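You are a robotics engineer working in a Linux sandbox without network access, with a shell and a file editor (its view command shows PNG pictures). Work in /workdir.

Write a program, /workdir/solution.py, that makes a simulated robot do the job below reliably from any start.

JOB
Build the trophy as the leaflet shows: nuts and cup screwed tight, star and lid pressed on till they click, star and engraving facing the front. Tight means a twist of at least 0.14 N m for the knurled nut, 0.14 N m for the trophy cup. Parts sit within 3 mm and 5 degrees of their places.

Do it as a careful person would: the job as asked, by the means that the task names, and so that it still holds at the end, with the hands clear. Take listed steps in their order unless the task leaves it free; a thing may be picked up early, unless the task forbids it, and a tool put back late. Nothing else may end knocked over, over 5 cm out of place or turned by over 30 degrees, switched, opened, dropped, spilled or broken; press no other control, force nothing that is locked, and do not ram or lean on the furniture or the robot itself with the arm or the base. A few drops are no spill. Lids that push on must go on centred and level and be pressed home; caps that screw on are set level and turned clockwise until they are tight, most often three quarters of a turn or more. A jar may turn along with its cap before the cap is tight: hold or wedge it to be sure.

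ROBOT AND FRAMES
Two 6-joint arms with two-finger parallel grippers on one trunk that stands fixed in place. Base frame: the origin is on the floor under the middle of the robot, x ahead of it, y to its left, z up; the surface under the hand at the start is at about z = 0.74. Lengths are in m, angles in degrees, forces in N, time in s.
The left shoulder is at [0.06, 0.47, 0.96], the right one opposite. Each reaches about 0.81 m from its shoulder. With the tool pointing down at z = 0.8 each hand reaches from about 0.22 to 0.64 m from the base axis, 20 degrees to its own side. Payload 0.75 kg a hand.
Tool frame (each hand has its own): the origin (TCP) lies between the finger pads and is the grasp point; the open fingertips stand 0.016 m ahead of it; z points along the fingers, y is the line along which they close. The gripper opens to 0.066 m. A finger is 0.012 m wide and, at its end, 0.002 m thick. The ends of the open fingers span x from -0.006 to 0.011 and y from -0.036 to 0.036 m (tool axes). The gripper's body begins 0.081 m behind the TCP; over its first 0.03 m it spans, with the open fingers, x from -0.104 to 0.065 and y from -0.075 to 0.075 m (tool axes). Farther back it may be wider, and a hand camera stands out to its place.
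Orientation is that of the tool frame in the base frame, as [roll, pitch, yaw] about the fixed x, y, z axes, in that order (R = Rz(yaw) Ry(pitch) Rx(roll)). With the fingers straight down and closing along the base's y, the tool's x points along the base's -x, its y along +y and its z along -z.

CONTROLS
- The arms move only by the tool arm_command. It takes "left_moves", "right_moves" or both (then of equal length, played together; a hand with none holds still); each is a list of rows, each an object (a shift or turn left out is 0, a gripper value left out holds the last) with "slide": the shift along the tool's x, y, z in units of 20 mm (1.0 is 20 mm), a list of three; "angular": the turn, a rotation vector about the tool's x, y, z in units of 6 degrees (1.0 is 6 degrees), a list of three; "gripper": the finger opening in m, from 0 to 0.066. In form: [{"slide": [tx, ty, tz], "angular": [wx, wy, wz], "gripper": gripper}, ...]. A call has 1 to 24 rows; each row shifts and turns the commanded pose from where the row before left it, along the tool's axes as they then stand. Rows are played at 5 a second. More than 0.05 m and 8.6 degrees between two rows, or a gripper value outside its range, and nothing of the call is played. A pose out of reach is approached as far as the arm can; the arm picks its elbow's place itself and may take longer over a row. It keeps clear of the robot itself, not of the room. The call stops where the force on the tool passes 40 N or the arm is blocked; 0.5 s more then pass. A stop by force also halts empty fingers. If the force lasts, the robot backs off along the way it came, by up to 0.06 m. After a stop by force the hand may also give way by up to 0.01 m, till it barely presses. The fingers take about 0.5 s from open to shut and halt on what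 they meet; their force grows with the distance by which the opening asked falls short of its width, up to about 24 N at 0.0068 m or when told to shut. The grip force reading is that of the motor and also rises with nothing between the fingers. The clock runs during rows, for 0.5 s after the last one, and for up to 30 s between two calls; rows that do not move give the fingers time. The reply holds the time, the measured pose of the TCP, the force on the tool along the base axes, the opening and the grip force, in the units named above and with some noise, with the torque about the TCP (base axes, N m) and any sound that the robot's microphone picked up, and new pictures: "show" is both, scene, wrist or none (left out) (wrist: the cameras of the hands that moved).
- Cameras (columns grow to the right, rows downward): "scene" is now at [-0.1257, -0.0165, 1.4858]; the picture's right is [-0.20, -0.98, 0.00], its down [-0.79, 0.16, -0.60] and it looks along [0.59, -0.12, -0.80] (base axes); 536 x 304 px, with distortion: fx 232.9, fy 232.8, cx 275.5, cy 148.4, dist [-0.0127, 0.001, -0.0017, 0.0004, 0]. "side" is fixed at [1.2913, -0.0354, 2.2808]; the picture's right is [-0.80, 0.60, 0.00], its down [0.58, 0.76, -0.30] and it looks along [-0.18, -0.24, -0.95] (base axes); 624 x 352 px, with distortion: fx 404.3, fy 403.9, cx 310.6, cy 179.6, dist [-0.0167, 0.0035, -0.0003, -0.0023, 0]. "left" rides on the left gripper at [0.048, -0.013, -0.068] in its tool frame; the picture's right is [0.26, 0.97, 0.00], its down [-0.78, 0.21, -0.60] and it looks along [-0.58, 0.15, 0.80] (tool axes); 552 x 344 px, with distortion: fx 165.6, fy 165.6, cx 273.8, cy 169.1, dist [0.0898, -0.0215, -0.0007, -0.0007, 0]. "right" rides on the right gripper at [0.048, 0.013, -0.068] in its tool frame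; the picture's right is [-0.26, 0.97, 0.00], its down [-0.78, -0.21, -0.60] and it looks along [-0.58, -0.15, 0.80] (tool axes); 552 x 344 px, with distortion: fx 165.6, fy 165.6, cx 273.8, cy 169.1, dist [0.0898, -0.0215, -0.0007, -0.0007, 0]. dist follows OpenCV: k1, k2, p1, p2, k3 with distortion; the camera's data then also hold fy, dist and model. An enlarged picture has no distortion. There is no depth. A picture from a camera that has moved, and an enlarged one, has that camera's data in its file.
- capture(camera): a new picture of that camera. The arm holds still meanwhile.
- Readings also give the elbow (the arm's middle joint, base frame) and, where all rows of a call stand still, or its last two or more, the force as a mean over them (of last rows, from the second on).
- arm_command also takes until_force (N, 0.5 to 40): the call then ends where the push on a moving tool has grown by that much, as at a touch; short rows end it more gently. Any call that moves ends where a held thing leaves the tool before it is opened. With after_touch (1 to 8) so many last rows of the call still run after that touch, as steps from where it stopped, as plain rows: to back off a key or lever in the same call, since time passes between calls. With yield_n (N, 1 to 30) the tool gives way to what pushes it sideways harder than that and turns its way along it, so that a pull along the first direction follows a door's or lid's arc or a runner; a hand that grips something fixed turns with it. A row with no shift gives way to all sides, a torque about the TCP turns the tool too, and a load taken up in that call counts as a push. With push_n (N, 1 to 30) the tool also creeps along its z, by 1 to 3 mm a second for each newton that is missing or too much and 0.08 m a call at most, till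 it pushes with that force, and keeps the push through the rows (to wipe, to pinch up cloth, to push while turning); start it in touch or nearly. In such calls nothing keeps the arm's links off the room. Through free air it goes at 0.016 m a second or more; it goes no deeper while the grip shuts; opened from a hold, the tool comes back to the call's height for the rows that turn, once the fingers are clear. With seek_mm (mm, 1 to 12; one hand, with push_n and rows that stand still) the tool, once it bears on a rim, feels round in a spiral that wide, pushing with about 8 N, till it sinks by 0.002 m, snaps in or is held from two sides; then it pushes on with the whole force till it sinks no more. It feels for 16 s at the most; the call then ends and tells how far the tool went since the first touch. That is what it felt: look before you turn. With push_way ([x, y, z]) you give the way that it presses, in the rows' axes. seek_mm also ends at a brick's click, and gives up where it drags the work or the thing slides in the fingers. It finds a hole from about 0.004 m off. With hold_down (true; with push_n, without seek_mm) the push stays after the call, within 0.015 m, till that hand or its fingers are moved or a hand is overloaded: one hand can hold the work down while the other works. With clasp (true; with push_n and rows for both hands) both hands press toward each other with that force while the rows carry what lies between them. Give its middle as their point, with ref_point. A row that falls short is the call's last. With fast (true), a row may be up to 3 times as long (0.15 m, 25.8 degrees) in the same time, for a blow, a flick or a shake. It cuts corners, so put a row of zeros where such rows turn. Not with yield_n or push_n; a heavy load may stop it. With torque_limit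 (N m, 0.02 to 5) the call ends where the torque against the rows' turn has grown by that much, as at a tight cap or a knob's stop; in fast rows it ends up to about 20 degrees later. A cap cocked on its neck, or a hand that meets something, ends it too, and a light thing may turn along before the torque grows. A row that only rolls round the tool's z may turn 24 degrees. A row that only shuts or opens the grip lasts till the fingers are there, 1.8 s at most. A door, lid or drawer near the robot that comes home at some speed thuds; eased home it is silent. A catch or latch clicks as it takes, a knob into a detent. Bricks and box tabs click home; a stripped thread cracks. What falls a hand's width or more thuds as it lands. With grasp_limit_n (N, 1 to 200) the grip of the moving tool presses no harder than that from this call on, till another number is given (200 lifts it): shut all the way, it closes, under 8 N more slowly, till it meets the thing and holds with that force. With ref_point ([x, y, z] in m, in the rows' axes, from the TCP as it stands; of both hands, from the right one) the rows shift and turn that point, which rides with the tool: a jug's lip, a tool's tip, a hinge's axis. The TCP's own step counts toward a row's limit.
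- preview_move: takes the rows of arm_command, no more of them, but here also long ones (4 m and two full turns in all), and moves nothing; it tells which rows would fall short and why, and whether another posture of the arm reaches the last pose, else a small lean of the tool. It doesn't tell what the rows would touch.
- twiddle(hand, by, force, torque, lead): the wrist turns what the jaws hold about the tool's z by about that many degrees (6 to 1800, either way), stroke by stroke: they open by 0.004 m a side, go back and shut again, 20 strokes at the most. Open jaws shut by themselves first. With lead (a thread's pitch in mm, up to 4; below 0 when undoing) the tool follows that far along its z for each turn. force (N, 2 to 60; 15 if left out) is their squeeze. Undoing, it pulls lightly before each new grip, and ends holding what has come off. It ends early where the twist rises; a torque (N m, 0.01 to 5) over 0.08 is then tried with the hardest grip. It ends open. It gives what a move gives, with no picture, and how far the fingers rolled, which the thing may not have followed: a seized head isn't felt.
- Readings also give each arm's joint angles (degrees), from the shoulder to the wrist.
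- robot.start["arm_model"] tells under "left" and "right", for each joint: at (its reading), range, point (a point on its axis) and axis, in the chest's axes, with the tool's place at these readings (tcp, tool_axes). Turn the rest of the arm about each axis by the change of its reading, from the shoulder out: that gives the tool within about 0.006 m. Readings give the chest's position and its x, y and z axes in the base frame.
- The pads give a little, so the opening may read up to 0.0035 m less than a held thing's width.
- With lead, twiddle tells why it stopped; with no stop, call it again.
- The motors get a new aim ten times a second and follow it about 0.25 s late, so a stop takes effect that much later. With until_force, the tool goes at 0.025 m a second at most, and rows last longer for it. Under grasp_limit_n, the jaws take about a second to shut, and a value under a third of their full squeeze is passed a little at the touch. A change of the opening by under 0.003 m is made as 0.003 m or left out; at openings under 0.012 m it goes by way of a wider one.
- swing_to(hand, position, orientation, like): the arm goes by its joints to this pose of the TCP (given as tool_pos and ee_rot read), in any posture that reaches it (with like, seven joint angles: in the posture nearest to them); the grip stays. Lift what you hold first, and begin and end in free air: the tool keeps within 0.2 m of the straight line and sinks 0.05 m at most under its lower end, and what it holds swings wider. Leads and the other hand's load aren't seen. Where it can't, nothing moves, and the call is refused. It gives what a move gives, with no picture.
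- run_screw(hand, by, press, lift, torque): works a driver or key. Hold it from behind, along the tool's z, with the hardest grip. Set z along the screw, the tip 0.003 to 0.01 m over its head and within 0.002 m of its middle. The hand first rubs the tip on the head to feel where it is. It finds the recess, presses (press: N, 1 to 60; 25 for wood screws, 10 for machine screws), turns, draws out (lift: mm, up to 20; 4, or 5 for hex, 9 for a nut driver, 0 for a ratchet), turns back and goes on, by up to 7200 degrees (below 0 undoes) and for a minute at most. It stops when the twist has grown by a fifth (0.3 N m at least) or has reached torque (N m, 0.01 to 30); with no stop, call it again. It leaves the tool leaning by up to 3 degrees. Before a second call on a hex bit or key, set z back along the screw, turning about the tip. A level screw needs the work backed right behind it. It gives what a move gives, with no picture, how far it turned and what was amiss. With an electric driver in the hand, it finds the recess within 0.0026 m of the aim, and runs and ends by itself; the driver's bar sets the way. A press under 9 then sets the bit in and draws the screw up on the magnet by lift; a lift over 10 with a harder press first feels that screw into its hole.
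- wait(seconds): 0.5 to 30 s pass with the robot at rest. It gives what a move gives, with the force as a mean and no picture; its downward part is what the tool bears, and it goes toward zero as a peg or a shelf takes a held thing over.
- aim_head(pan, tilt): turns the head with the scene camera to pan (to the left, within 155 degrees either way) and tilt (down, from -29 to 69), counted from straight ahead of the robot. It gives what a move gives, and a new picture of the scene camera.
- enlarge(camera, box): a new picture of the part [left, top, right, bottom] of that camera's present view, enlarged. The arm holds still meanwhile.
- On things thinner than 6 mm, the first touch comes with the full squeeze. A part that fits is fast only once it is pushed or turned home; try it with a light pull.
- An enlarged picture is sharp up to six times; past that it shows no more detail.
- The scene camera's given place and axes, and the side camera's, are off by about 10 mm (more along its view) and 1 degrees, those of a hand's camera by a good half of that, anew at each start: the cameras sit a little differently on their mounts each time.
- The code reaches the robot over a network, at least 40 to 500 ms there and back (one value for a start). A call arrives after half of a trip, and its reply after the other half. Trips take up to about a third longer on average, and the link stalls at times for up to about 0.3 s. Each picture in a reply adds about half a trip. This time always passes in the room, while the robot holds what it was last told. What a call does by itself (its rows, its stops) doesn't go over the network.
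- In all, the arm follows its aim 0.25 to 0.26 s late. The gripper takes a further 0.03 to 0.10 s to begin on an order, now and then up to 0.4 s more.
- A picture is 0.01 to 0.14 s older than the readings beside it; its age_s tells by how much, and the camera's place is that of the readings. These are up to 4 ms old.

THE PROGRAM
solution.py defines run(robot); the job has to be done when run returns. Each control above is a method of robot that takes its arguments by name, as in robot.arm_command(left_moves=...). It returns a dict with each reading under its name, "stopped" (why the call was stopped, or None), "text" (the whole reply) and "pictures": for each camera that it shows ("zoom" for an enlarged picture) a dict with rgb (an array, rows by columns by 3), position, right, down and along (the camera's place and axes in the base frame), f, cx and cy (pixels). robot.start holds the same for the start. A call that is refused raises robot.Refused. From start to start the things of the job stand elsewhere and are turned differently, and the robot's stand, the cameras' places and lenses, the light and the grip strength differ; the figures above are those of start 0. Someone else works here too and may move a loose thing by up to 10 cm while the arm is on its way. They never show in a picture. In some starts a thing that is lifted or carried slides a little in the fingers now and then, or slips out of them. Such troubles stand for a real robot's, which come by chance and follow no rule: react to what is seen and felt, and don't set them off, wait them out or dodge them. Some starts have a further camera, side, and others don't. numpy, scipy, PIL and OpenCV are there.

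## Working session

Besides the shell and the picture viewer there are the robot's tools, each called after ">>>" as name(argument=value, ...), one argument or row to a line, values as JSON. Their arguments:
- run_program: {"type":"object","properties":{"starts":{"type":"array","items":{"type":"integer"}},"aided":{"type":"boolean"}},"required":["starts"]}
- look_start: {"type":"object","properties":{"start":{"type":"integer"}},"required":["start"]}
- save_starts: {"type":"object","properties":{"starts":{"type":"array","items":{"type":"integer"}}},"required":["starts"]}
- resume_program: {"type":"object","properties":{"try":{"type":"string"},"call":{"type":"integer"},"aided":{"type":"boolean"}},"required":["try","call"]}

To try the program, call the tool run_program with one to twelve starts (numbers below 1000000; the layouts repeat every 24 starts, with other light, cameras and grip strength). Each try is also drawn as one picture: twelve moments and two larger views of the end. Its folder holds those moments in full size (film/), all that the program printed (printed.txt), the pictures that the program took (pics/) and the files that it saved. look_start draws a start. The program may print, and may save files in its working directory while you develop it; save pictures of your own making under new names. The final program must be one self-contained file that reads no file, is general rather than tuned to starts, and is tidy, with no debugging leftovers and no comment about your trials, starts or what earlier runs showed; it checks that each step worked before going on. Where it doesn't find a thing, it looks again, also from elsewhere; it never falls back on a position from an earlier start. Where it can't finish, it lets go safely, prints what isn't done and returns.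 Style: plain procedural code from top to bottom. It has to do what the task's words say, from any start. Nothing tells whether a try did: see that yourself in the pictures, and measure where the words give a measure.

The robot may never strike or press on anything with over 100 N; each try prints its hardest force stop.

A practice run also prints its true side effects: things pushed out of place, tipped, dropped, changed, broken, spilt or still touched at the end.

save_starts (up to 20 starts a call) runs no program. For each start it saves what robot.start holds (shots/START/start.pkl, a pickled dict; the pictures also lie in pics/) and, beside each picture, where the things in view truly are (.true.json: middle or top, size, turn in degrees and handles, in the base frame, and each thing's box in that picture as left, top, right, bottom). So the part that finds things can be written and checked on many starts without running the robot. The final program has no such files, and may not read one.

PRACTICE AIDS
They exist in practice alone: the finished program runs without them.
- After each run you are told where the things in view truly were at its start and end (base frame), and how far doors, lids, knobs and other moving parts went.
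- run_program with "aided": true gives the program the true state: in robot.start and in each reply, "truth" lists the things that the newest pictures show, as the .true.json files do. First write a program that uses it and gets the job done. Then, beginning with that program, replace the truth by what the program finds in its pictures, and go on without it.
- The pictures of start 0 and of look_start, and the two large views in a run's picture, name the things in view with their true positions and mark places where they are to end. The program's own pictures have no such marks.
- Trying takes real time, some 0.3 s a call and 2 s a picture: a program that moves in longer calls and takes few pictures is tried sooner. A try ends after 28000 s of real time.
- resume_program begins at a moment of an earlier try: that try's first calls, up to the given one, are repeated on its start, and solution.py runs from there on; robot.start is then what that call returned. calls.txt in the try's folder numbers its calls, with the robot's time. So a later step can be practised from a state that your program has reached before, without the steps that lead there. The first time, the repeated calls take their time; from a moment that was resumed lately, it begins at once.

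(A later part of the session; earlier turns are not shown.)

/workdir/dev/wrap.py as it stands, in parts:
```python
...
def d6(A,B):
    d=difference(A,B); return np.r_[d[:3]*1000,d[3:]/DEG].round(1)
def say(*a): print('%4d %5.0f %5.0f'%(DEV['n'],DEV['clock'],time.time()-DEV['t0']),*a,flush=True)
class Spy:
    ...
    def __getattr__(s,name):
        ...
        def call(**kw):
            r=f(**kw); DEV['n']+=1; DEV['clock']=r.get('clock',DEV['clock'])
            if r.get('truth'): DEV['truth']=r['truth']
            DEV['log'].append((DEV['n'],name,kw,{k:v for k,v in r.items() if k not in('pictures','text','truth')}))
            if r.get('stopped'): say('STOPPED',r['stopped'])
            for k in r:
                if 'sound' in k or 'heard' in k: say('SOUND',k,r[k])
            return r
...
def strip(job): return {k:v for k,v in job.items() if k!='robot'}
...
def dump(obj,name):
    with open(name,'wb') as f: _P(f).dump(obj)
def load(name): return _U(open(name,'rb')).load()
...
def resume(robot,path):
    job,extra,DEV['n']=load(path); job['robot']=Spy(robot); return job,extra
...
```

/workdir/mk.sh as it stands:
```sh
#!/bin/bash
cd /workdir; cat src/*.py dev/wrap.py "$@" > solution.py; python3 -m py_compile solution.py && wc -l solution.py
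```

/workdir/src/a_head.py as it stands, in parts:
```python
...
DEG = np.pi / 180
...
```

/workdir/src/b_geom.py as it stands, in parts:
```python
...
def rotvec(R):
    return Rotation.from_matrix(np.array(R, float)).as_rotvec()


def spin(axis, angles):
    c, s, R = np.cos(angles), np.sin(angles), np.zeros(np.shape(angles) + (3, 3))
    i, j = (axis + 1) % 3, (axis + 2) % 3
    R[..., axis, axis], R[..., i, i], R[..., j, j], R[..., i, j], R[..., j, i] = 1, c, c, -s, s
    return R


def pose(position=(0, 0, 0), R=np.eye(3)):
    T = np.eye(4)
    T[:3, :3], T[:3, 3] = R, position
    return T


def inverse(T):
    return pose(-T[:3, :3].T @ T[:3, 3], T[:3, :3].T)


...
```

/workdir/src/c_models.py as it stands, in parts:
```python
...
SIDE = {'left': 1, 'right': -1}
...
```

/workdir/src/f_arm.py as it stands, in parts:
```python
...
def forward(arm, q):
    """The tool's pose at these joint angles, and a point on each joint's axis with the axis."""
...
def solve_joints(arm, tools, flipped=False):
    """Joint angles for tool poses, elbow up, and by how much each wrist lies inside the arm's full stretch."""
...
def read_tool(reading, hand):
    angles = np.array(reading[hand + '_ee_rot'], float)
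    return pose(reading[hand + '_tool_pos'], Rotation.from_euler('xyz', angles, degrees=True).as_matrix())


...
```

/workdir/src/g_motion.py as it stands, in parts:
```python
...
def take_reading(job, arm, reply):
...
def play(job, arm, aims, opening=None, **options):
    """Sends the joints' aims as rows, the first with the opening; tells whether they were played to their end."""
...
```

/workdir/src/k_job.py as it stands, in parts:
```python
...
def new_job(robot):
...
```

```bash
cd /workdir && cat src/e_find.py dev/t_plan.py dev/truth.py; cat runs/013_start2/printed.txt | tail -40
```

```text
# ---------------------------------------------------------------- finding the parts

COLOURS = {'base': 'grey', 'deck': 'grey', 'collar': 'grey', 'tall column': 'blue', 'short column': 'blue'}
# The ways in which a part can rest, as tilt and roll in degrees; the rare ones only come about by a fall.
USUAL_RESTS = {'star': [(100, 0), (0, 0)], 'cup': [(0, 0), (78, 0)], 'tall column': [(0, 0), (90, 0)],
               'short column': [(0, 0), (90, 0)]}
RARE_RESTS = {'star': [(80, 90)], 'cup': [(180, 0)], 'lid': [(128, 0)], 'nut': [(90, 0)], 'foot': [(180, 0)],
              'riser': [(180, 0), (90, 0)], 'collar': [(90, 0)], 'plate': [(90, 0)]}
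MAT = joined(block(MAT_HALF[0] * np.array([-1000, 1000]), MAT_HALF[1] * np.array([-1000, 1000]), (-40, 0), 50))


def colour_classes(view):
    """Sorts the pixels by their hue beside the mat's: ground (mat or wood), gold, blue, grey and glare."""
    pixels = np.dstack(np.meshgrid(np.arange(view['size'][0]), np.arange(view['size'][1])))
    spots = on_plane(view, pixels, 0)[..., :2]
    on_mat = np.all(np.abs(spots) < MAT_HALF - 3 * MM, axis=2)
    colour = cv2.GaussianBlur(view['colour'], (0, 0), 0.7)
    reference = np.median(colour[view['red']], axis=0) if view['red'].sum() > 500 else np.array([3.2, 0.55, 0.06])
    light, redness, yellowness = np.moveaxis(colour - reference, 2, 0)
    wood = ~on_mat & (np.abs(redness + yellowness) < 0.17) & (yellowness > 0) & (yellowness < 0.45)
    red = (redness > -0.27) & (np.abs(yellowness) < 0.2)
    pale = (redness <= -0.27) & (np.abs(yellowness) < 0.25) & ~wood
    table = np.all((spots > [-0.55, -0.62]) & (spots < [0.3, 0.62]), axis=2) & view['rgb'].any(2)
    return {'ground': wood | red, 'gold': table & (yellowness >= 0.2) & ~(wood | pale), 'grey': table & pale,
            'blue': table & (yellowness < -0.25), 'glare': pale & (light > 0.45)}


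def rests(name, spot):
    """Orientations in which the part may lie near the spot: (rotation, leans on the mat's rim, is rare)."""
    flat = []
    for rare, table in enumerate((USUAL_RESTS.get(name, [(0, 0)]), RARE_RESTS.get(name, []))):
        for tilt, roll in table:
            alike = tilt in (0, 180) and name in ROUND
            half = tilt == 0 or name in REVERSIBLE
            yaws = [0] if alike else np.arange(0, 180 if half else 360, 12)
            flat += [(spin(2, yaw * DEG) @ spin(1, tilt * DEG) @ spin(2, roll * DEG), False, rare) for yaw in yaws]
    over = np.abs(spot[:2]) - MAT_HALF
    if abs(over.max()) > SOLIDS[name]['radius'] + 20 * MM or name in ('base', 'deck', 'plate'):
        return flat
    hinge = np.cross(UP, np.eye(3)[over.argmax()] * np.sign(spot[over.argmax()]))
    return flat + [(turn(hinge * lean * DEG) @ R, True, rare) for R, _, rare in flat for lean in (14, 28, 40)
                   if not rare and (lean < 30 or R[2, 2] > 0.9)]


def on_sight_line(view, pixel, solid, R, level):
    """The pose that puts the solid's middle at the pixel and its lowest point at the level."""
    offsets = (solid['corners'] - solid['middle']) @ R.T
    return pose(on_plane(view, pixel, level - offsets[:, 2].min()) - R @ solid['middle'], R)


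def rested(view, pixel, name, R, leaning):
    """Where on the pixel's line of sight the part can rest in this orientation, or None."""
    solid = SOLIDS[name]
    T = on_sight_line(view, pixel, solid, R, DECK_REST if name == 'deck' else 0)
    if not leaning and np.all(np.abs(apply(T, solid['middle'])[:2]) < MAT_HALF + 3 * MM):
        return T
    T = on_sight_line(view, pixel, solid, R, TABLE_Z)
    gap = depth_outside(MAT, apply(T, solid['skin'])).min()
    return T if gap > -4 * MM and (gap < 3 * MM or not leaning) else None


def evidence_for(view, evidence, solid, T):
    """The area, in square millimetres, over which the evidence speaks for the solid, and its share of the outline."""
    pixels = project(view, apply(T, solid['corners']))
    part, slices = window(view, pixels.min(0) - 1, pixels.max(0) + 2)
    if part['size'].min() < 3:
        return 0.0, 0.0
    values = evidence[slices][silhouette(part, [(solid, T)]) > 0]
    pixel_size = (apply(T, solid['middle']) - view['T'][:3, 3]) @ view['T'][:3, 2] / view['f'] / MM
    return values.sum() * pixel_size ** 2, values.sum() / max(np.count_nonzero(values), 0.3 * len(values), 1)


def best_guess(view, evidence, box, name, others):
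    """The pose of the named part that explains a patch of colour best: its outline's fill first, then its edges."""
    solid, middle = SOLIDS[name], (box[0] + box[1]) / 2
    spot = on_plane(view, middle, 0.01)
    reach = 1.2 * solid['radius'] * view['f'] / max((spot - view['T'][:3, 3]) @ view['T'][:3, 2], 0.05)
    slices = window(view, box[0] - 1.5 * reach, box[1] + 1.5 * reach)[1]
    stamp_view = dict(view, centre=view['centre'] - middle + int(reach), size=np.array([2 * int(reach) + 1] * 2))
    near = np.pad(evidence[slices], int(reach))
    guesses = []
    for R, leaning, rare in rests(name, spot):
        stamp = silhouette(stamp_view, [(solid, on_sight_line(view, middle, solid, R, 0))])
        scores = cv2.matchTemplate(near, stamp.astype(np.float32), cv2.TM_CCORR)
        _, score, _, at = cv2.minMaxLoc(scores)
        T = rested(view, np.add(at, [slices[1].start, slices[0].start]), name, R, leaning)
        if T is not None and score > 0.12 * stamp.sum():
            guesses.append((score * (0.9 if rare else 1), T, leaning, rare))
    guesses.sort(key=lambda guess: -guess[0])
    upright = [guess for guess in guesses[5:] if tilt_of(guess[1]) < 0.1]
    best = {'score': 0.0}
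    for _, T, leaning, rare in guesses[:5] + upright[:1]:
        sway = (7 if leaning else 4 if tilt_of(T) > 0.1 else 0.7) * DEG
        fit = fit_solid([view], solid, T, spread([3 * MM, 3 * MM, 0.7 * MM], [sway, sway, 8 * DEG]), others)
        area, fill = evidence_for(view, evidence, solid, fit['T'])
        chance = (0.7 if tilt_of(T) > 1 and name != 'star' else 1) * (0.9 if rare or leaning else 1)
        score = max(area, 0) ** 0.5 * max(fill, 0) * fit['share'] ** 2 * chance
        if fill > 0.4 and fit['share'] > 0.4 and score > best['score']:
            best = {'score': score, 'name': name, 'T': fit['T'], 'share': fit['share'], 'fill': fill}
    return best


def find_parts(view, names, known):
    """Looks for the named parts among the patches of colour that the known bodies don't explain."""
    classes, names, bodies, found = colour_classes(view), list(names), list(known), []
    explained = cv2.dilate(silhouette(view, known + view['screens']), np.ones((3, 3))) > 0
    for group in (['base', 'deck'], ['tall column', 'short column'], ['collar'],
                  ['plate', 'cup', 'lid', 'foot', 'star', 'riser', 'nut']):
        own, guesses = classes[COLOURS.get(group[0], 'gold')], {}
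        while set(group) & set(names):
            evidence = np.select([explained, own, classes['ground'], classes['glare']], [0, 1, -1, 0.6], -0.3)
            patches = cv2.morphologyEx((own & ~explained).astype(np.uint8), cv2.MORPH_OPEN, np.ones((2, 2)))
            patches = cv2.morphologyEx(patches, cv2.MORPH_CLOSE, np.ones((5, 5)))
            options = []
            for left, top, width, height, area in cv2.connectedComponentsWithStats(patches)[2][1:]:
                box = np.array([[left, top], [left + width, top + height]])
                size = area ** 0.5 * np.linalg.norm(on_plane(view, box.mean(0), 0) - view['T'][:3, 3]) / view['f']
                for name in sorted(set(group) & set(names)):
                    if 0.25 * SOLIDS[name]['radius'] < size < 0.25:
                        key = (name, left, top, area)
                        if key not in guesses:
                            guesses[key] = best_guess(view, evidence.astype(np.float32), box, name, bodies)
                        options.append(guesses[key])
            options = [guess for guess in options if guess['score'] > 0]
            if not options:
                break
            best = max(options, key=lambda guess: guess['score'])
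            found.append(best)
            names.remove(best['name'])
            bodies.append((SOLIDS[best['name']], best['T']))
            explained |= cv2.dilate(silhouette(view, bodies[-1:]), np.ones((5, 5))) > 0
            middle = apply(best['T'], SOLIDS[best['name']]['middle'])
            guesses = {key: guess for key, guess in guesses.items() if 'T' not in guess
                       or np.linalg.norm(apply(guess['T'], SOLIDS[guess['name']]['middle']) - middle) > 0.1}
    return found


def find_mat(view):
    """The mat's rough pose in the base frame, from the largest red patch on the table; None if there is none."""
    pixels = np.argwhere(view['red'])[:, ::-1]
    spots = on_plane(view, pixels, TABLE_HEIGHT - TABLE_Z)
    mask = np.zeros(view['red'].shape, np.uint8)
    mask[tuple(pixels[(spots[:, 0] > 0.15) & (spots[:, 0] < 1.1) & (np.abs(spots[:, 1]) < 0.8)].T[::-1])] = 1
    count, labels, stats, _ = cv2.connectedComponentsWithStats(cv2.morphologyEx(mask, cv2.MORPH_OPEN, np.ones((3, 3))))
    if count < 2:
        return None
    spots = on_plane(view, np.argwhere(labels == 1 + stats[1:, 4].argmax())[:, ::-1], TABLE_HEIGHT - TABLE_Z)
    yaw = (cv2.minAreaRect(spots[:, :2].astype(np.float32))[2] + 45) % 90 - 45
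    low, high = np.percentile(spots @ spin(2, yaw * DEG), [0.3, 99.7], axis=0)
    if abs(high[1] - low[1] - 2 * MAT_HALF[1]) > 0.08:
        return None
    return pose(spin(2, yaw * DEG) @ [low[0] + MAT_HALF[0], (low[1] + high[1]) / 2, low[2]], spin(2, yaw * DEG))


def find_leaflet(view):
    """A block round the leaflet, which stands on the mat's far half and leans back; None if it isn't seen."""
    pixels = np.argwhere(colour_classes(view)['grey'])[:, ::-1]
    spots = on_plane(view, pixels, 0)
    mask = np.zeros(view['size'][::-1], np.uint8)
    mask[tuple(pixels[(spots[:, 0] > 0) & (np.abs(spots[:, 1]) < MAT_HALF[1] + 0.03)].T[::-1])] = 1
    count, labels, stats, _ = cv2.connectedComponentsWithStats(cv2.morphologyEx(mask, cv2.MORPH_OPEN, np.ones((7, 7))))
    if count < 2:
        return None
    spots = on_plane(view, np.argwhere(labels == 1 + stats[1:, 4].argmax())[:, ::-1], 0) / MM
    front = np.percentile(spots[:, 0], 1)
    sides = np.percentile(spots[spots[:, 0] < front + 30, 1], [0, 100])
    if sides[1] - sides[0] < 200:
        return None
    upright = prism([(front - 3, 0), (front + 180, 0), (front + 180, 280), (front + 70, 280)], -sides[1], -sides[0], 5)
    return joined(placed(upright, pose(R=spin(0, np.pi / 2))))


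from dv import *
from truth import things
class Fake: pass
def true_pose(t,m):
    n=NAMES[t['name']]
    R=spin(2,(t['yaw']+90)*DEG)@spin(1,t['tilt']*DEG)
    return n,R
def fake_job(s):
    stand,leaf,found,start=pickle.load(open(f'/tmp/found{s}.pkl','rb'))
    r=Fake(); r.start=pickle.load(open(f'shots/{s}/start.pkl','rb')); job=new_job(r); job['fixtures']=[(leaf,np.eye(4))]
    pl=[x for x in things(s) if 'plate' in x['name']][0]['centre']
    for a in job['arms']: a['stand']=pose(-np.array([pl[0]+.11,pl[1]-.3,.752]))
    for f in found:
        p=[p for p in job['parts'] if p['name']==f['name'] and p['state']=='lost'][0]; p['T']=f['T']; p['state']='loose'
    job['base']['state']='placed'; job['base']['T']=pose([-.145,0,0]); return job
def describe(arm,tool):
    z=tool[:3,2]; q=joints_for(arm,tool)/DEG
    return 'az%d ln%d%s'%(np.degrees(np.arctan2(z[1],z[0])),np.degrees(np.arccos(-z[2])),' UP' if tool[2,0]>0.05 else '')+' q'+str(q.round().astype(int).tolist()).replace(' ','')
def plan_all(job,verbose=True):
    out=[]
    for name,*_ in STEPS:
        for n in range(8):
            goals=[g for g in job['goals'] if g['name']==name and not g['done']]
            if not goals: break
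            t=time.time(); m=plan_move(job,[p for p in job['parts'] if p['name']==name and p['state']=='loose'],goals); t=time.time()-t
            if m is None: print('  NO PLAN',name); out.append('NO '+name); break
            arm,part=m['arm'],m['part']; a=part['T']@m['grip']; T=m['rest']@m['turn']; b=T@m['grip']; msg=''
            t2=time.time()
            for other in job['arms']:
                if other is not arm: other['q']=solve_joints(other,pose([0.28,0.52*SIDE[other['hand']],1.05],np.diag([-1,1,-1])))[0]
            c=route(job,arm,joints_for(arm,backed(a)),wider(m['width'])); msg+=' r%s'%(c and len(c))
            arm['q']=joints_for(arm,shifted(a,LIFT*UP)); arm['held']=part; part['state']='held'; part['in hand']=inverse(m['grip'])
            c=route(job,arm,joints_for(arm,shifted(b,UP*(m['goal']['entry']+.012 if m['goal'] else LIFT))),m['width']); msg+=' r%s'%(c and len(c))
            arm['q']=joints_for(arm,backed(b)); arm['held']=None
            if verbose: print(' ',name,arm['hand'][0],'%.1f'%m['cost'],'t%.1f+%.1f'%(t,time.time()-t2),'h%d'%(apply(m['grip'],PAD)[2]*1000),describe(arm,a),'->',describe(arm,b),'' if m['goal'] else 'RELAY %s t%d'%((T[:2,3]*1000).round(),tilt_of(T)/DEG),msg)
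            out.append('%s%s%.1f%s'%(name[:4],arm['hand'][0].upper() if m['goal'] else '~',m['cost'],' NOROUTE' if 'None' in msg else ''))
            part['T']=m['rest']; part['state']='placed' if m['goal'] else 'loose'
            if m['goal']: m['goal']['done']=True
        for g in job['goals']:
            if g['name']==name and not g['done']:
                p=[p for p in job['parts'] if p['name']==name and p['state']=='loose'][0]; p['T']=goal_pose(g); p['state']='placed'; g['done']=True
    return out
if __name__=='__main__':
    for s in [int(a) for a in sys.argv[1:]]:
        t=time.time(); print(s,' '.join(plan_all(fake_job(s),len(sys.argv)<4)),'%.0fs'%(time.time()-t))
import json,glob
def things(s):
    th={}
    for f in glob.glob(f'/workdir/shots/{s}/pics/*.true.json'):
        for t in json.load(open(f))['things']:
            k=(t['name'],tuple(t['centre']))
            if k not in th: th[k]=t
    return [th[k] for k in sorted(th)]
  43    88    81   travel calls 1 t2 left True left [ 0.3 -0.9  0.7 -0.3 -0.3  0.2]
  44    88    83    reg sh0.94 n17 su0 corr [-0.2 -0.4 -0.1  0.  -0.   0. ] sd [0.25 0.56 0.74] tries 100 t0.0
  44    88    83    fit locate star sh0.82 n300 su0 moved [-0.  -0.1 -0.3 -0.9  1.1  0.4] at [-278.4  228.3    1.2] tilt 98.8 t0.1
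  45    90    84   settle calls 1 t1 left [ 0.1 -0.  -1.6  0.2  0.1 -0.3] band [0.03 0.96 0.45 0.05 0.3  0.09]
  46    93    86   glide calls 1 t2 left [ 0.2 -1.3  0.6  0.1 -0.2  0.3]
  52    99    93   settle calls 6 t6 left [ 0.1 -1.   0.9 -0.6 -0.1  0. ] band [0.05 0.96 0.4  0.24 0.43 0.31]
  53   100    95   set_grip calls 1 t2 0.0 -> 24.4
  54   103    98   glide calls 1 t3 left [-0.5  6.1 -7.5  0.8  1.1  0.3]
  54   103    98 in hand [-1.3  0.   0.5  0.3 -0.4  0.4]
  57   108   109   travel calls 3 t11 left True left [ -98.2  206.   -20.9 -110.7   39.2   93.5]
  59   108   112    reg sh0.83 n286 su0 corr [ 0.  -0.1 -0.2  0.1  0.  -0. ] sd [0.08 0.11 0.14] tries 100 t0.1
  59   108   112    fit measure_held star sh0.83 n218 su3 moved [ 1.3 -1.3  1.6 -0.3  0.1 -0.6] at [-223.7  197.8   39.1] tilt 98.1 t0.0
  65   116   123   settle calls 6 t11 left [ -61.3  212.5   10.  -113.3   40.5  100.4] band [0.05 0.96 0.4  0.24 0.43 0.31]
  67   116   125    reg sh0.79 n807 su6 corr [-0.4  0.  -1.1  0.1  0.1  0.1] sd [0.1  0.1  0.12] tries 100 t0.1
  67   116   125    fit measure_held star sh0.86 n219 su0 moved [-0.  -0.2  0.  -0.2 -0.1 -0.3] at [-185.5  205.5   67.5] tilt 97.3 t0.0
  73   124   136   settle calls 6 t11 left [ -40.3  226.    45.4 -106.5   37.7  107.8] band [0.05 0.96 0.4  0.24 0.43 0.31]
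  75   124   139    reg sh0.87 n814 su4 corr [ 0.4 -0.2  0.3 -0.2 -0.1 -0.1] sd [0.13 0.11 0.1 ] tries 100 t0.1
  75   124   139    fit measure_held star sh0.88 n216 su0 moved [-0.2 -0.  -0.2  0.1  0.8  0.2] at [-164.   218.6  102.2] tilt 89.4 t0.0
  81   132   148   settle calls 6 t9 left [ -14.7  242.4   92.1 -101.3   31.5  113.1] band [0.05 0.96 0.4  0.24 0.43 0.31]
  83   132   151    reg sh0.86 n914 su3 corr [ 0.5  0.2  0.1  0.1 -0.1  0.1] sd [0.11 0.14 0.1 ] tries 100 t0.1
  83   132   151    fit measure_held star sh0.89 n215 su0 moved [-0.2 -0.1 -0.   0.1  0.8  0.4] at [-139.2  237.5  146.6] tilt 82.8 t0.0
  89   140   160   settle calls 6 t8 left [  40.9  262.2  178.3 -107.9   17.4  107.1] band [0.05 0.96 0.4  0.24 0.6  0.31]
  91   140   162    reg sh0.89 n977 su2 corr [-0.1 -0.5  0.6  0.1 -0.  -0. ] sd [0.16 0.19 0.11] tries 100 t0.1
  91   140   163    fit measure_held star sh0.86 n216 su0 moved [ 0.1 -0.1  0.2 -0.3  0.   0.2] at [-82.  258.7 234.5] tilt 87.9 t0.0
  97   147   172   settle calls 6 t9 left [  84.5  277.5  262.3 -113.6    2.6   99.3] band [0.05 0.96 0.4  0.24 0.6  0.31]
  97   147   172 in hand [ 0.8  0.3  0.8 -1.3 -1.4 -0.3]
  99   147   175    reg sh0.87 n823 su1 corr [ 0.3 -0.5  0.   0.1  0.   0. ] sd [0.3  0.35 0.21] tries 100 t0.1
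  99   147   175    fit measure_held star sh0.87 n217 su0 moved [ 0.1  0.1  0.  -0.2 -0.  -0.2] at [-36.5 276.5 320.6] tilt 93.4 t0.0
Traceback (most recent call last):
  File "solution.py", line 1629, in run
    try: body(robot)
         ~~~~^^^^^^^
  File "solution.py", line 1648, in run
    glide(job,arm,shifted(seat,5*MM*UP),2*MM,False)
                  ~~~~~~~^^^^^^^^^^^^^^
  File "solution.py", line 61, in shifted
    return pose(T[:3, 3] + shift, T[:3, :3])
                ~^^^^^^^
TypeError: 'NoneType' object is not subscriptable
  99   147   175 end
```

```bash
cd /workdir && cat > /tmp/a.py <<'E'
import sys; sys.path.insert(0,'/workdir/dev')
from dv import *
L=pickle.load(open('runs/013_start2/calls.pkl','rb'))
for n,name,kw,r in L:
    if 52<=n<=66:
        print(n,name,len(kw.get('left_moves',[])),r.get('clock'),r.get('left_joint angles'),r.get('left_tool_pos'),r.get('left_ft_force'),[k for k in r if not k.startswith(('left','right'))] if n==55 else '')
        if n in(55,56,57,60):
            for row in kw['left_moves']: print('      ',np.round(row['slide'],2),np.round(row['angular'],2))
E
python3 /tmp/a.py; sed -n 50,64p runs/013_start2/calls.txt | cut -c1-400
```

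```text
52 arm_command 1 99.3 [50.5, 27.5, 0.0, 138.7, -137.1, 27.8, -33.6] [0.345, 0.2238, 0.7517] [-5.5, -3.0, 18.3] 
53 arm_command 1 100.5 [50.4, 27.9, 0.0, 138.8, -137.7, 28.3, -33.0] [0.3453, 0.225, 0.7503] [-1.9, -6.9, 11.7] 
54 arm_command 7 102.8 [49.8, 21.7, 0.0, 139.6, -128.2, 23.0, -44.2] [0.344, 0.2292, 0.7739] [3.9, -6.8, -11.1] 
55 arm_command 24 105.2 [49.9, 17.2, 0.0, 145.8, -128.0, 22.9, -44.2] [0.3212, 0.2552, 0.7803] [4.2, -7.6, -9.1] ['stopped', 'clock', 'chest position', 'chest axes', 'head pan, tilt']
       [-1.05 -0.38 -0.88] [ 0.02 -0.26  0.09]
       [-1.12 -0.38 -0.84] [ 0.02 -0.26  0.09]
       [-1.19 -0.37 -0.8 ] [ 0.02 -0.26  0.09]
       [-1.25 -0.36 -0.76] [ 0.02 -0.26  0.09]
       [-1.31 -0.35 -0.71] [ 0.02 -0.26  0.09]
       [-1.36 -0.33 -0.65] [ 0.02 -0.26  0.09]
       [ 1.29 -0.03  0.14] [ 0.13  0.56 -1.18]
       [0.4  0.13 0.32] [ 0.09  0.02 -0.93]
       [0.81 0.22 0.11] [-0.01  0.31 -1.05]
       [0.76 0.3  0.11] [-0.04  0.3  -1.05]
       [0.73 0.38 0.1 ] [-0.07  0.3  -1.05]
       [0.67 0.45 0.1 ] [-0.1   0.27 -1.05]
       [0.63 0.52 0.09] [-0.13  0.26 -1.06]
       [0.55 0.58 0.09] [-0.14  0.24 -1.06]
       [0.5  0.64 0.08] [-0.17  0.22 -1.07]
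       [0.41 0.67 0.09] [-0.18  0.2  -1.07]
       [0.35 0.72 0.07] [-0.2   0.18 -1.08]
       [0.26 0.73 0.07] [-0.21  0.15 -1.08]
       [0.18 0.77 0.06] [-0.22  0.13 -1.08]
       [0.09 0.76 0.06] [-0.22  0.1  -1.08]
       [0.02 0.78 0.05] [-0.23  0.07 -1.09]
       [-0.07  0.75  0.05] [-0.23  0.05 -1.09]
       [-0.15  0.75  0.03] [-0.23  0.02 -1.1 ]
       [-0.23  0.71  0.04] [-0.22 -0.   -1.1 ]
56 arm_command 24 106.3 [49.8, 17.1, 0.0, 145.9, -128.0, 22.9, -44.2] [0.3212, 0.2557, 0.7807] [2.6, -7.4, -8.2] 
       [-0.3   0.69  0.02] [-0.22 -0.03 -1.1 ]
       [-0.37  0.63  0.02] [-0.2  -0.05 -1.1 ]
       [-0.43  0.6   0.01] [-0.19 -0.07 -1.11]
       [-0.49  0.53  0.01] [-0.17 -0.08 -1.11]
       [-0.55  0.49 -0.01] [-0.16 -0.11 -1.11]
       [-0.58  0.41 -0.  ] [-0.14 -0.11 -1.11]
       [-0.63  0.36 -0.02] [-0.12 -0.13 -1.12]
       [-0.64  0.27 -0.02] [-0.1  -0.13 -1.12]
       [-0.68  0.21 -0.04] [-0.08 -0.15 -1.12]
       [-0.68  0.12 -0.04] [-0.06 -0.14 -1.12]
       [-0.7   0.06 -0.06] [-0.04 -0.15 -1.13]
       [-0.67 -0.03 -0.05] [-0.02 -0.14 -1.12]
       [-0.68 -0.09 -0.08] [ 0.   -0.14 -1.13]
       [-0.64 -0.17 -0.07] [ 0.02 -0.13 -1.12]
       [-0.64 -0.23 -0.09] [ 0.04 -0.13 -1.13]
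       [-0.58 -0.3  -0.09] [ 0.05 -0.11 -1.13]
       [ 1.05 -0.31  1.03] [-0.13  0.23  0.2 ]
       [ 1.1  -0.28  1.04] [-0.13  0.23  0.2 ]
       [ 1.15 -0.25  1.03] [-0.13  0.23  0.2 ]
       [ 1.2  -0.21  1.03] [-0.13  0.23  0.2 ]
       [ 1.25 -0.18  1.02] [-0.13  0.23  0.2 ]
       [ 1.3  -0.14  1.02] [-0.13  0.23  0.2 ]
       [ 1.35 -0.11  1.01] [-0.13  0.23  0.2 ]
       [ 1.39 -0.07  0.99] [-0.13  0.23  0.2 ]
57 arm_command 6 108.3 [44.9, 24.2, 0.0, 127.6, -125.5, 15.6, -57.0] [0.4008, 0.1923, 0.7902] [-7.6, 6.6, 3.9] 
       [ 1.43 -0.03  0.98] [-0.13  0.23  0.2 ]
       [1.48 0.01 0.96] [-0.13  0.23  0.2 ]
       [0.98 0.02 0.62] [-0.09  0.15  0.13]
       [0.38 0.01 0.24] [-0.03  0.06  0.05]
       [0.15 0.   0.1 ] [-0.01  0.02  0.02]
       [0. 0. 0.] [0. 0. 0.]
58 enlarge 0 None None None None 
59 enlarge 0 None None None None 
60 arm_command 1 110.6 [43.9, 24.2, 0.0, 126.5, -123.5, 14.4, -58.9] [0.4081, 0.193, 0.7923] [-6.2, 3.5, 0.2] 
       [ 0.46 -0.31 -0.  ] [ 0.05  0.01 -0.26]
61 arm_command 1 111.7 [42.8, 24.1, 0.0, 125.1, -118.5, 12.6, -63.7] [0.4148, 0.194, 0.7946] [-3.3, 0.5, -3.0] 
62 arm_command 1 112.7 [41.8, 23.9, 0.0, 124.1, -115.9, 11.2, -66.1] [0.4209, 0.1939, 0.7986] [-1.4, -1.1, -6.5] 
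63 arm_command 1 113.8 [40.8, 23.0, 0.0, 123.0, -109.5, 9.7, -72.3] [0.4279, 0.1939, 0.8066] [-0.8, -2.1, -4.5] 
64 arm_command 1 114.9 [39.8, 22.1, 0.0, 122.3, -105.4, 8.5, -76.0] [0.4348, 0.195, 0.8155] [0.4, -4.5, -4.0] 
65 arm_command 1 116.0 [39.1, 21.5, 0.0, 120.9, -91.6, 7.6, -89.6] [0.4409, 0.1941, 0.8229] [-0.5, -1.7, -3.9] 
66 enlarge 0 None None None None 
50 97.2 s arm_command
51 98.2 s arm_command
52 99.3 s arm_command
53 100.5 s arm_command
54 102.8 s arm_command
55 105.2 s arm_command
56 106.3 s arm_command
57 108.3 s arm_command
58 108.7 s enlarge
59 109.2 s enlarge
60 110.6 s arm_command
61 111.7 s arm_command
62 112.7 s arm_command
63 113.8 s arm_command
64 114.9 s arm_command
```

```bash
cd /workdir && ls runs/013_start2 | grep -v -E '^(o_|look_)' ; ls runs/013_start2/pics | head -5; grep -rl "short" runs/0*/printed.txt | head; cat dev/explib.py | head -40
```

```text
calls.pkl
calls.txt
film
film.png
pics
printed.txt
solution.py
state_0054_lifted.pkl
state_0097_over.pkl
048_zoom.json
048_zoom.png
054_zoom.json
054_zoom.png
057_zoom.json
runs/002_start0/printed.txt
import numpy as np, pickle, time
from scipy.spatial.transform import Rotation as Rot
np.set_printoptions(precision=4, suppress=True, linewidth=160)
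def pose(r,h):
    return np.array(r[h+'_tool_pos']), Rot.from_euler('xyz', r[h+'_ee_rot'], degrees=True).as_matrix()
def rows(p,R,p1,R1,step=0.03,ang=8):
    p1=np.array(p1,float)
    rv=Rot.from_matrix(R.T@R1).as_rotvec()
    n=int(max(1,np.ceil(np.linalg.norm(p1-p)/step),np.ceil(np.degrees(np.linalg.norm(rv))/ang)))
    out=[];Rc=R
    for i in range(n):
        out.append({'slide':list(Rc.T@(p1-p)/n/0.02),'angular':list(np.degrees(rv)/n/6)})
        Rc=Rc@Rot.from_rotvec(rv/n).as_matrix()
    return out
def proj(pic,P):
    d=np.array(P)-pic['position']
    return pic['cx']+pic['f']*d@pic['right']/(d@pic['along']), pic['cy']+pic['f']*d@pic['down']/(d@pic['along'])
def Rz(a): return Rot.from_euler('z',a,degrees=True).as_matrix()
def Ry(a): return Rot.from_euler('y',a,degrees=True).as_matrix()
def Rx(a): return Rot.from_euler('x',a,degrees=True).as_matrix()
DOWN=np.diag([-1.,1,-1])
def lean(az,th,up=False):
    R=Rz(az)@Ry(-th)@DOWN
    return R@Rz(180) if up else R
LAST={}
def goto(robot,h,p1,R1,**kw):
    p,R=pose(LAST['r'],h)
    rw=rows(p,R,p1,R1)
    while rw:
        LAST['r']=robot.arm_command(**{h+'_moves':rw[:24]},**kw); rw=rw[24:]
    return LAST['r']
def zoom(robot,cam,pic,P,k=6):
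    u,v=proj(pic,P); H,W=pic['rgb'].shape[:2]
    w,h=W/k/2,H/k/2
    u=np.clip(u,w,W-w); v=np.clip(v,h,H-h)
    return robot.enlarge(camera=cam, box=[int(u-w),int(v-h),int(u+w),int(v+h)])['pictures']['zoom']
```

```bash
cd /workdir && grep -n "short" runs/002_start0/printed.txt | cut -c1-600 | head; python3 - <<'E'
import re
s=open('dev/wrap.py').read()
s=s.replace("if k not in('pictures','text','truth')}))","if k not in('pictures','truth')}))\n            extra=[l for l in r['text'].split('\\n') if l.strip() and not l.startswith(('left_','right_','clock','chest','head pan'))]\n            if extra and name not in('enlarge','capture','aim_head'): say('TEXT',' | '.join(extra)[:400])")
open('dev/wrap.py','w').write(s)
E
cat > dev/x3.py <<'E'
@guarded
def run(robot):
    job,m=resume(robot,'/workdir/runs/013_start2/state_0054_lifted.pkl')
    L=pickle.load(open('/workdir/runs/013_start2/calls.pkl','rb'))
    kw=[k for n,_,k,_ in L if n==55][0]
    r=job['robot'].preview_move(**kw); print(r['text']); print(r.keys())
    r=job['robot'].arm_command(**kw); print(r['text']); print(r.keys())
E
./mk.sh dev/x3.py
```

```text
42:truth : [{'name': 'wide column foot', 'centre': [0.444, 0.095, 0.758], 'size': [0.046, 0.044, 0.012], 'yaw': 33.0, 'tilt': 0, 'foot_top_z': [0.752, 0.764]}, {'name': 'tall column', 'centre': [0.547, 0.231, 0.787], 'size': [0.034, 0.032, 0.07], 'yaw': -118.0, 'tilt': 0, 'foot_top_z': [0.752, 0.822]}, {'name': 'wide column foot', 'centre': [0.429, -0.122, 0.754], 'size': [0.046, 0.044, 0.012], 'yaw': 104.0, 'tilt': 21, 'foot_top_z': [0.739, 0.769]}, {'name': 'tall column', 'centre': [0.371, -0.241, 0.756], 'size': [0.034, 0.032, 0.07], 'yaw': -91.0, 'tilt': 90, 'foot_top_z': [0.735, 0.777]}, 
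1641 solution.py
```

>>> resume_program(
  try="013_start2",
  call=54,
)

```text
start 2: the program ran to its end; ended at 105 s after 2 calls; force stops 0; side effects: tr star is still touched; picture: runs/014_start2/film.png
truly, at the start (base frame, m): wide column foot middle [0.485, 0.141, 0.758], turned -177.0 degrees; tall column middle [0.564, -0.138, 0.787], turned -19.0 degrees; wide column foot middle [0.653, -0.117, 0.758], turned 136.0 degrees; tall column middle [0.371, 0.02, 0.775], turned 55.0 degrees; upper deck middle [0.64, 0.275, 0.799], turned -90.0 degrees; small riser middle [0.354, -0.313, 0.747], turned 4.0 degrees; short column middle [0.43, -0.186, 0.768], turned 136.0 degrees; flat collar middle [0.437, -0.425, 0.756], turned -36.0 degrees; engraved plate middle [0.545, 0.285, 0.768], turned -90.0 degrees; knurled nut middle [0.443, 0.202, 0.758], turned -22.0 degrees; knurled nut middle [0.45, -0.265, 0.758], turned -90.0 degrees; star ornament middle [0.352, 0.231, 0.749], turned -128.0 degrees; trophy cup middle [0.625, -0.238, 0.776], turned -163.0 degrees; trophy lid middle [0.645, -0.325, 0.771], turned -90.0 degrees; trophy base middle [0.51, -0.015, 0.821], turned -90.0 degrees
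truly, at the end (base frame, m): wide column foot middle [0.485, 0.141, 0.758], turned -177.0 degrees; tall column middle [0.564, -0.138, 0.787], turned -19.0 degrees; wide column foot middle [0.653, -0.117, 0.758], turned 136.0 degrees; tall column middle [0.371, 0.02, 0.775], turned 55.0 degrees; upper deck middle [0.64, 0.275, 0.799], turned -90.0 degrees; small riser middle [0.354, -0.313, 0.747], turned 4.0 degrees; short column middle [0.43, -0.186, 0.768], turned 136.0 degrees; flat collar middle [0.437, -0.425, 0.756], turned -36.0 degrees; engraved plate middle [0.545, 0.285, 0.768], turned -90.0 degrees; knurled nut middle [0.443, 0.202, 0.758], turned -22.0 degrees; knurled nut middle [0.45, -0.265, 0.758], turned -90.0 degrees; star ornament middle [0.329, 0.265, 0.78], turned -128.0 degrees; trophy cup middle [0.625, -0.238, 0.776], turned -163.0 degrees; trophy lid middle [0.645, -0.325, 0.771], turned -90.0 degrees; trophy base middle [0.51, -0.015, 0.821], turned -90.0 degrees; red job board middle [0.655, -0.015, 0.75], turned -90.0 degrees
  55     0    33 TEXT left hand would fall short: row 2, 3, 4, 5, 6 (row 2: the arm would meet the robot's body; short by 0.022 m and 1.0 degrees; another posture of the arm reaches the last pose)
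left hand would fall short: row 2, 3, 4, 5, 6 (row 2: the arm would meet the robot's body; short by 0.022 m and 1.0 degrees; another posture of the arm reaches the last pose)
dict_keys(['stopped', 'text', 'left hand would fall short', 'pictures'])
  56   104    36 TEXT left hand out of reach, approached as far as the arm can: row 2 (row 2: the arm would meet the robot's body; short by 0.021 m and 1.0 degrees) | left joints allow a turn about the tool's z of: [130.0, 0.0]
clock: 104.4
left_tool_pos: [0.3219, 0.2552, 0.7809]
left_ee_rot: [-165.3, -33.0, -43.9]
left_ft_force: [4.2, -7.2, -11.3]
left_ft_torque: [0.01, -0.26, 0.05]
left_grip_width: 0.0244
left_finger_force: 29.9
left_joint angles: [49.8, 17.0, 0.0, 145.7, -127.5, 22.7, -45.1]
left_elbow: [0.1529, 0.3599, 1.2292]
left hand out of reach, approached as far as the arm can: row 2 (row 2: the arm would meet the robot's body; short by 0.021 m and 1.0 degrees)
right_tool_pos: [0.2775, -0.5185, 1.049]
right_ee_rot: [178.6, 0.0, -179.7]
right_ft_force: [1.8, -1.0, -0.2]
right_ft_torque: [-0.05, -0.08, -0.02]
right_grip_width: 0.0661
right_finger_force: 0.2
right_joint angles: [-13.8, -25.6, 0.0, 117.1, 1.4, 88.9, -14.1]
right_elbow: [-0.0139, -0.4521, 1.2559]
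left joints allow a turn about the tool's z of: [130.0, 0.0]
chest position: [-0.0001, -0.0001, 0.9599]
chest axes: [[1.0, 0.0, 0.0], [0.0, 1.0, 0.0], [0.0, 0.0, 1.0]]
head pan, tilt: [0.1, 48.0]
dict_keys(['stopped', 'text', 'clock', 'left_tool_pos', 'left_ee_rot', 'left_ft_force', 'left_ft_torque', 'left_grip_width', 'left_finger_force', 'left_joint angles', 'left_elbow', 'left hand out of reach, approached as far as the arm can', 'right_tool_pos', 'right_ee_rot', 'right_ft_force', 'right_ft_torque', 'right_grip_width', 'right_finger_force', 'right_joint angles', 'right_elbow', "left joints allow a turn about the tool's z of", 'chest position', 'chest axes', 'head pan, tilt', 'pictures'])
  56   104    36 end
```

View /workdir/runs/014_start2/film.png

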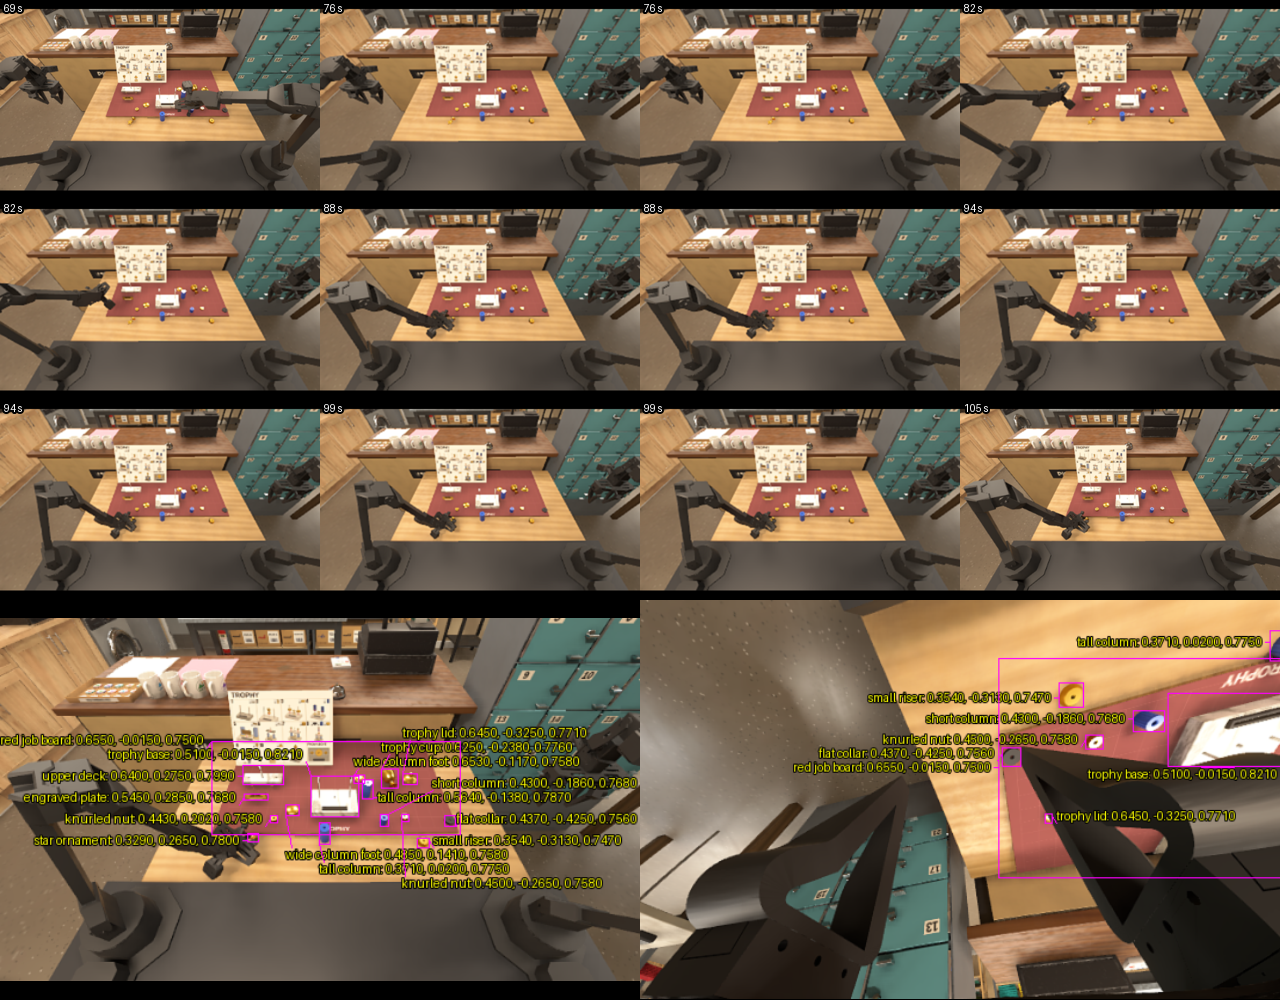

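```bash
cd /workdir && cat > dev/x3.py <<'E'
import re
def rows_between(tools):
    steps=[inverse(a)@b for a,b in zip(tools,tools[1:])]
    return [{'slide':(s[:3,3]/0.02).tolist(),'angular':(rotvec(s[:3,:3])/(6*DEG)).tolist()} for s in steps]
@guarded
def run(robot):
    job=new_job(robot); out=[]; rng=np.random.default_rng(1)
    for k in range(70):
        arm=job['arms'][k%2]; s=SIDE[arm['hand']]
        for _ in range(1000):
            R=spin(2,rng.uniform(-100,100)*DEG)@spin(1,-rng.uniform(0,70)*DEG)@np.diag([-1,1,-1])@spin(2,rng.choice([0,np.pi,rng.uniform(-3,3)]))
            z=rng.uniform(.75,.9); y=s*rng.uniform(-0.05,.45)
            line=[pose([x,y,z],R) for x in np.arange(0.44,0.17,-0.015)]
            q=np.array([solve_joints(arm,T)[0] for T in line])
            ok=(q[:,2]<172*DEG)&(np.abs(q[:,[3,5]]).max(1)<165*DEG)&(q[:,4]>10*DEG)&(q[:,4]<120*DEG)&(q[:,1]<68*DEG)&(q[:,2]>20*DEG)
            if ok[:14].all(): break
        line=[T for T,o in zip(line,np.cumprod(ok)) if o]
        lead=[forward(arm,arm['aim']+(q[0]-arm['aim'])*a)[0] for a in np.linspace(0,1,6)[:-1]]
        r=robot.preview_move(**{arm['hand']+'_moves':rows_between(lead+line)})
        out.append((arm['hand'],lead,line,r['text']))
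    pickle.dump(out,open('body.pkl','wb')); say('probed')
    for o in out[:6]: print(o[3])
    arm=job['arms'][0]; robot=Spy(robot); job['robot']=robot
    def swing(q):
        T=forward(arm,q)[0]; like=np.insert(q*arm['signs'],2,0)/DEG
        r=robot.swing_to(hand='left',position=T[:3,3].tolist(),orientation=Rotation.from_matrix(T[:3,:3]).as_euler('xyz',degrees=True).tolist(),like=like.tolist())
        take_reading(job,arm,r); arm['aim']=q; say('swing',(arm['q']-q)/DEG,d6(read_tool(r,'left'),T))
    q0=arm['q'].copy()
    for d in (0,0,2,-2,20,0):
        q=q0+d*DEG*np.array([1,-1,1,1,-1,1]); swing(q)
        play(job,arm,[q]); say('still',(arm['q']-q)/DEG)
    for d in (2,-2,20,0):
        q=q0+d*DEG*np.array([1,-1,1,1,-1,1]); play(job,arm,[q]); say('play',(arm['q']-q)/DEG)
        for _ in range(2): play(job,arm,[q]); say('still',(arm['q']-q)/DEG)
E
./mk.sh dev/x3.py
```

```text
1668 solution.py
```

>>> run_program(
  starts=[2],
)

```text
start 2: the program ran to its end; ended at 53 s after 94 calls; force stops 0; side effects: none; picture: runs/015_start2/film.png
truly, at the start (base frame, m): wide column foot middle [0.485, 0.141, 0.758], turned -177.0 degrees; tall column middle [0.564, -0.138, 0.787], turned -19.0 degrees; wide column foot middle [0.653, -0.117, 0.758], turned 136.0 degrees; tall column middle [0.371, 0.02, 0.775], turned 55.0 degrees; upper deck middle [0.64, 0.275, 0.799], turned -90.0 degrees; small riser middle [0.354, -0.313, 0.747], turned 4.0 degrees; short column middle [0.43, -0.186, 0.768], turned 136.0 degrees; flat collar middle [0.437, -0.425, 0.756], turned -36.0 degrees; engraved plate middle [0.545, 0.285, 0.768], turned -90.0 degrees; knurled nut middle [0.443, 0.202, 0.758], turned -22.0 degrees; knurled nut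 middle [0.45, -0.265, 0.758], turned -90.0 degrees; star ornament middle [0.352, 0.231, 0.749], turned -128.0 degrees; trophy cup middle [0.625, -0.238, 0.776], turned -163.0 degrees; trophy lid middle [0.645, -0.325, 0.771], turned -90.0 degrees; trophy base middle [0.51, -0.015, 0.821], turned -90.0 degrees
truly, at the end (base frame, m): wide column foot middle [0.485, 0.141, 0.758], turned -177.0 degrees; tall column middle [0.564, -0.138, 0.787], turned -19.0 degrees; wide column foot middle [0.653, -0.117, 0.758], turned 136.0 degrees; tall column middle [0.371, 0.02, 0.775], turned 55.0 degrees; upper deck middle [0.64, 0.275, 0.799], turned -90.0 degrees; small riser middle [0.354, -0.313, 0.747], turned 4.0 degrees; short column middle [0.43, -0.186, 0.768], turned 136.0 degrees; flat collar middle [0.437, -0.425, 0.756], turned -36.0 degrees; engraved plate middle [0.545, 0.285, 0.768], turned -90.0 degrees; knurled nut middle [0.443, 0.202, 0.758], turned -22.0 degrees; knurled nut middle [0.45, -0.265, 0.758], turned -90.0 degrees; star ornament middle [0.352, 0.231, 0.749], turned -128.0 degrees; trophy cup middle [0.625, -0.238, 0.776], turned -163.0 degrees; trophy lid middle [0.645, -0.325, 0.771], turned -90.0 degrees; trophy base middle [0.51, -0.015, 0.821], turned -90.0 degrees
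.16]
   7    33    55 swing [ 0.3   0.2   0.76  0.1  -0.12  0.5 ] [ 1.5  2.6 -5.3  0.8  0.3 -0.2]
   8    34    57 TEXT left joints allow a turn about the tool's z of: [230.0, -110.0]
   8    34    57 still [ 0.24  0.32  0.59  0.   -0.02  0.43]
   9    35    58 swing [-0.16  1.84 -0.3  -0.6   0.46 -0.11] [  1.3  -4.8 -11.9   0.8   1.9   0.1]
  10    36    59 TEXT left joints allow a turn about the tool's z of: [210.0, -130.0]
  10    36    59 still [-0.03  1.68  0.09 -0.28  0.08 -0.08]
  11    38    61 swing [ 0.13  0.    1.13  0.44 -0.58  0.16] [ 1.4  2.6 -5.9  0.7 -0.1 -0. ]
  12    39    62 TEXT left joints allow a turn about the tool's z of: [230.0, -110.0]
  12    39    62 still [ 0.01  0.11  1.    0.35 -0.5   0.03]
  13    40    63 TEXT left joints allow a turn about the tool's z of: [230.0, -110.0]
  13    40    63 play [-0.24  2.03 -0.19 -0.19  0.59 -0.17]
  14    41    64 TEXT left joints allow a turn about the tool's z of: [230.0, -110.0]
  14    41    64 still [-0.17  2.   -0.16 -0.18  0.58 -0.1 ]
  15    42    66 TEXT left joints allow a turn about the tool's z of: [230.0, -110.0]
  15    42    66 still [-0.13  1.96 -0.09 -0.18  0.56 -0.07]
  16    43    67 TEXT left joints allow a turn about the tool's z of: [230.0, -110.0]
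  16    43    67 play [ 0.39 -0.09  1.29  0.46 -0.54  0.63]
  17    44    68 TEXT left joints allow a turn about the tool's z of: [230.0, -110.0]
  17    44    68 still [ 0.35  0.06  1.06  0.41 -0.33  0.58]
  18    45    69 TEXT left joints allow a turn about the tool's z of: [230.0, -110.0]
  18    45    69 still [ 0.33  0.08  0.99  0.41 -0.3   0.56]
  19    47    71 TEXT left joints allow a turn about the tool's z of: [210.0, -130.0]
  19    47    71 play [ 0.07  1.7  -0.29 -0.61  0.68  0.25]
  20    48    73 TEXT left joints allow a turn about the tool's z of: [210.0, -130.0]
  20    48    73 still [ 0.25  1.62 -0.08 -0.46  0.52  0.41]
  21    49    74 TEXT left joints allow a turn about the tool's z of: [210.0, -130.0]
  21    49    74 still [ 0.25  1.59 -0.05 -0.46  0.51  0.41]
  22    51    76 TEXT left joints allow a turn about the tool's z of: [230.0, -110.0]
  22    51    76 play [ 0.32 -0.32  0.67  0.22  0.21  0.34]
  23    52    77 TEXT left joints allow a turn about the tool's z of: [230.0, -110.0]
  23    52    77 still [0.15 0.03 0.29 0.06 0.57 0.16]
  24    53    78 TEXT left joints allow a turn about the tool's z of: [230.0, -110.0]
  24    53    78 still [0.13 0.07 0.2  0.06 0.62 0.15]
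  24    53    78 end
```

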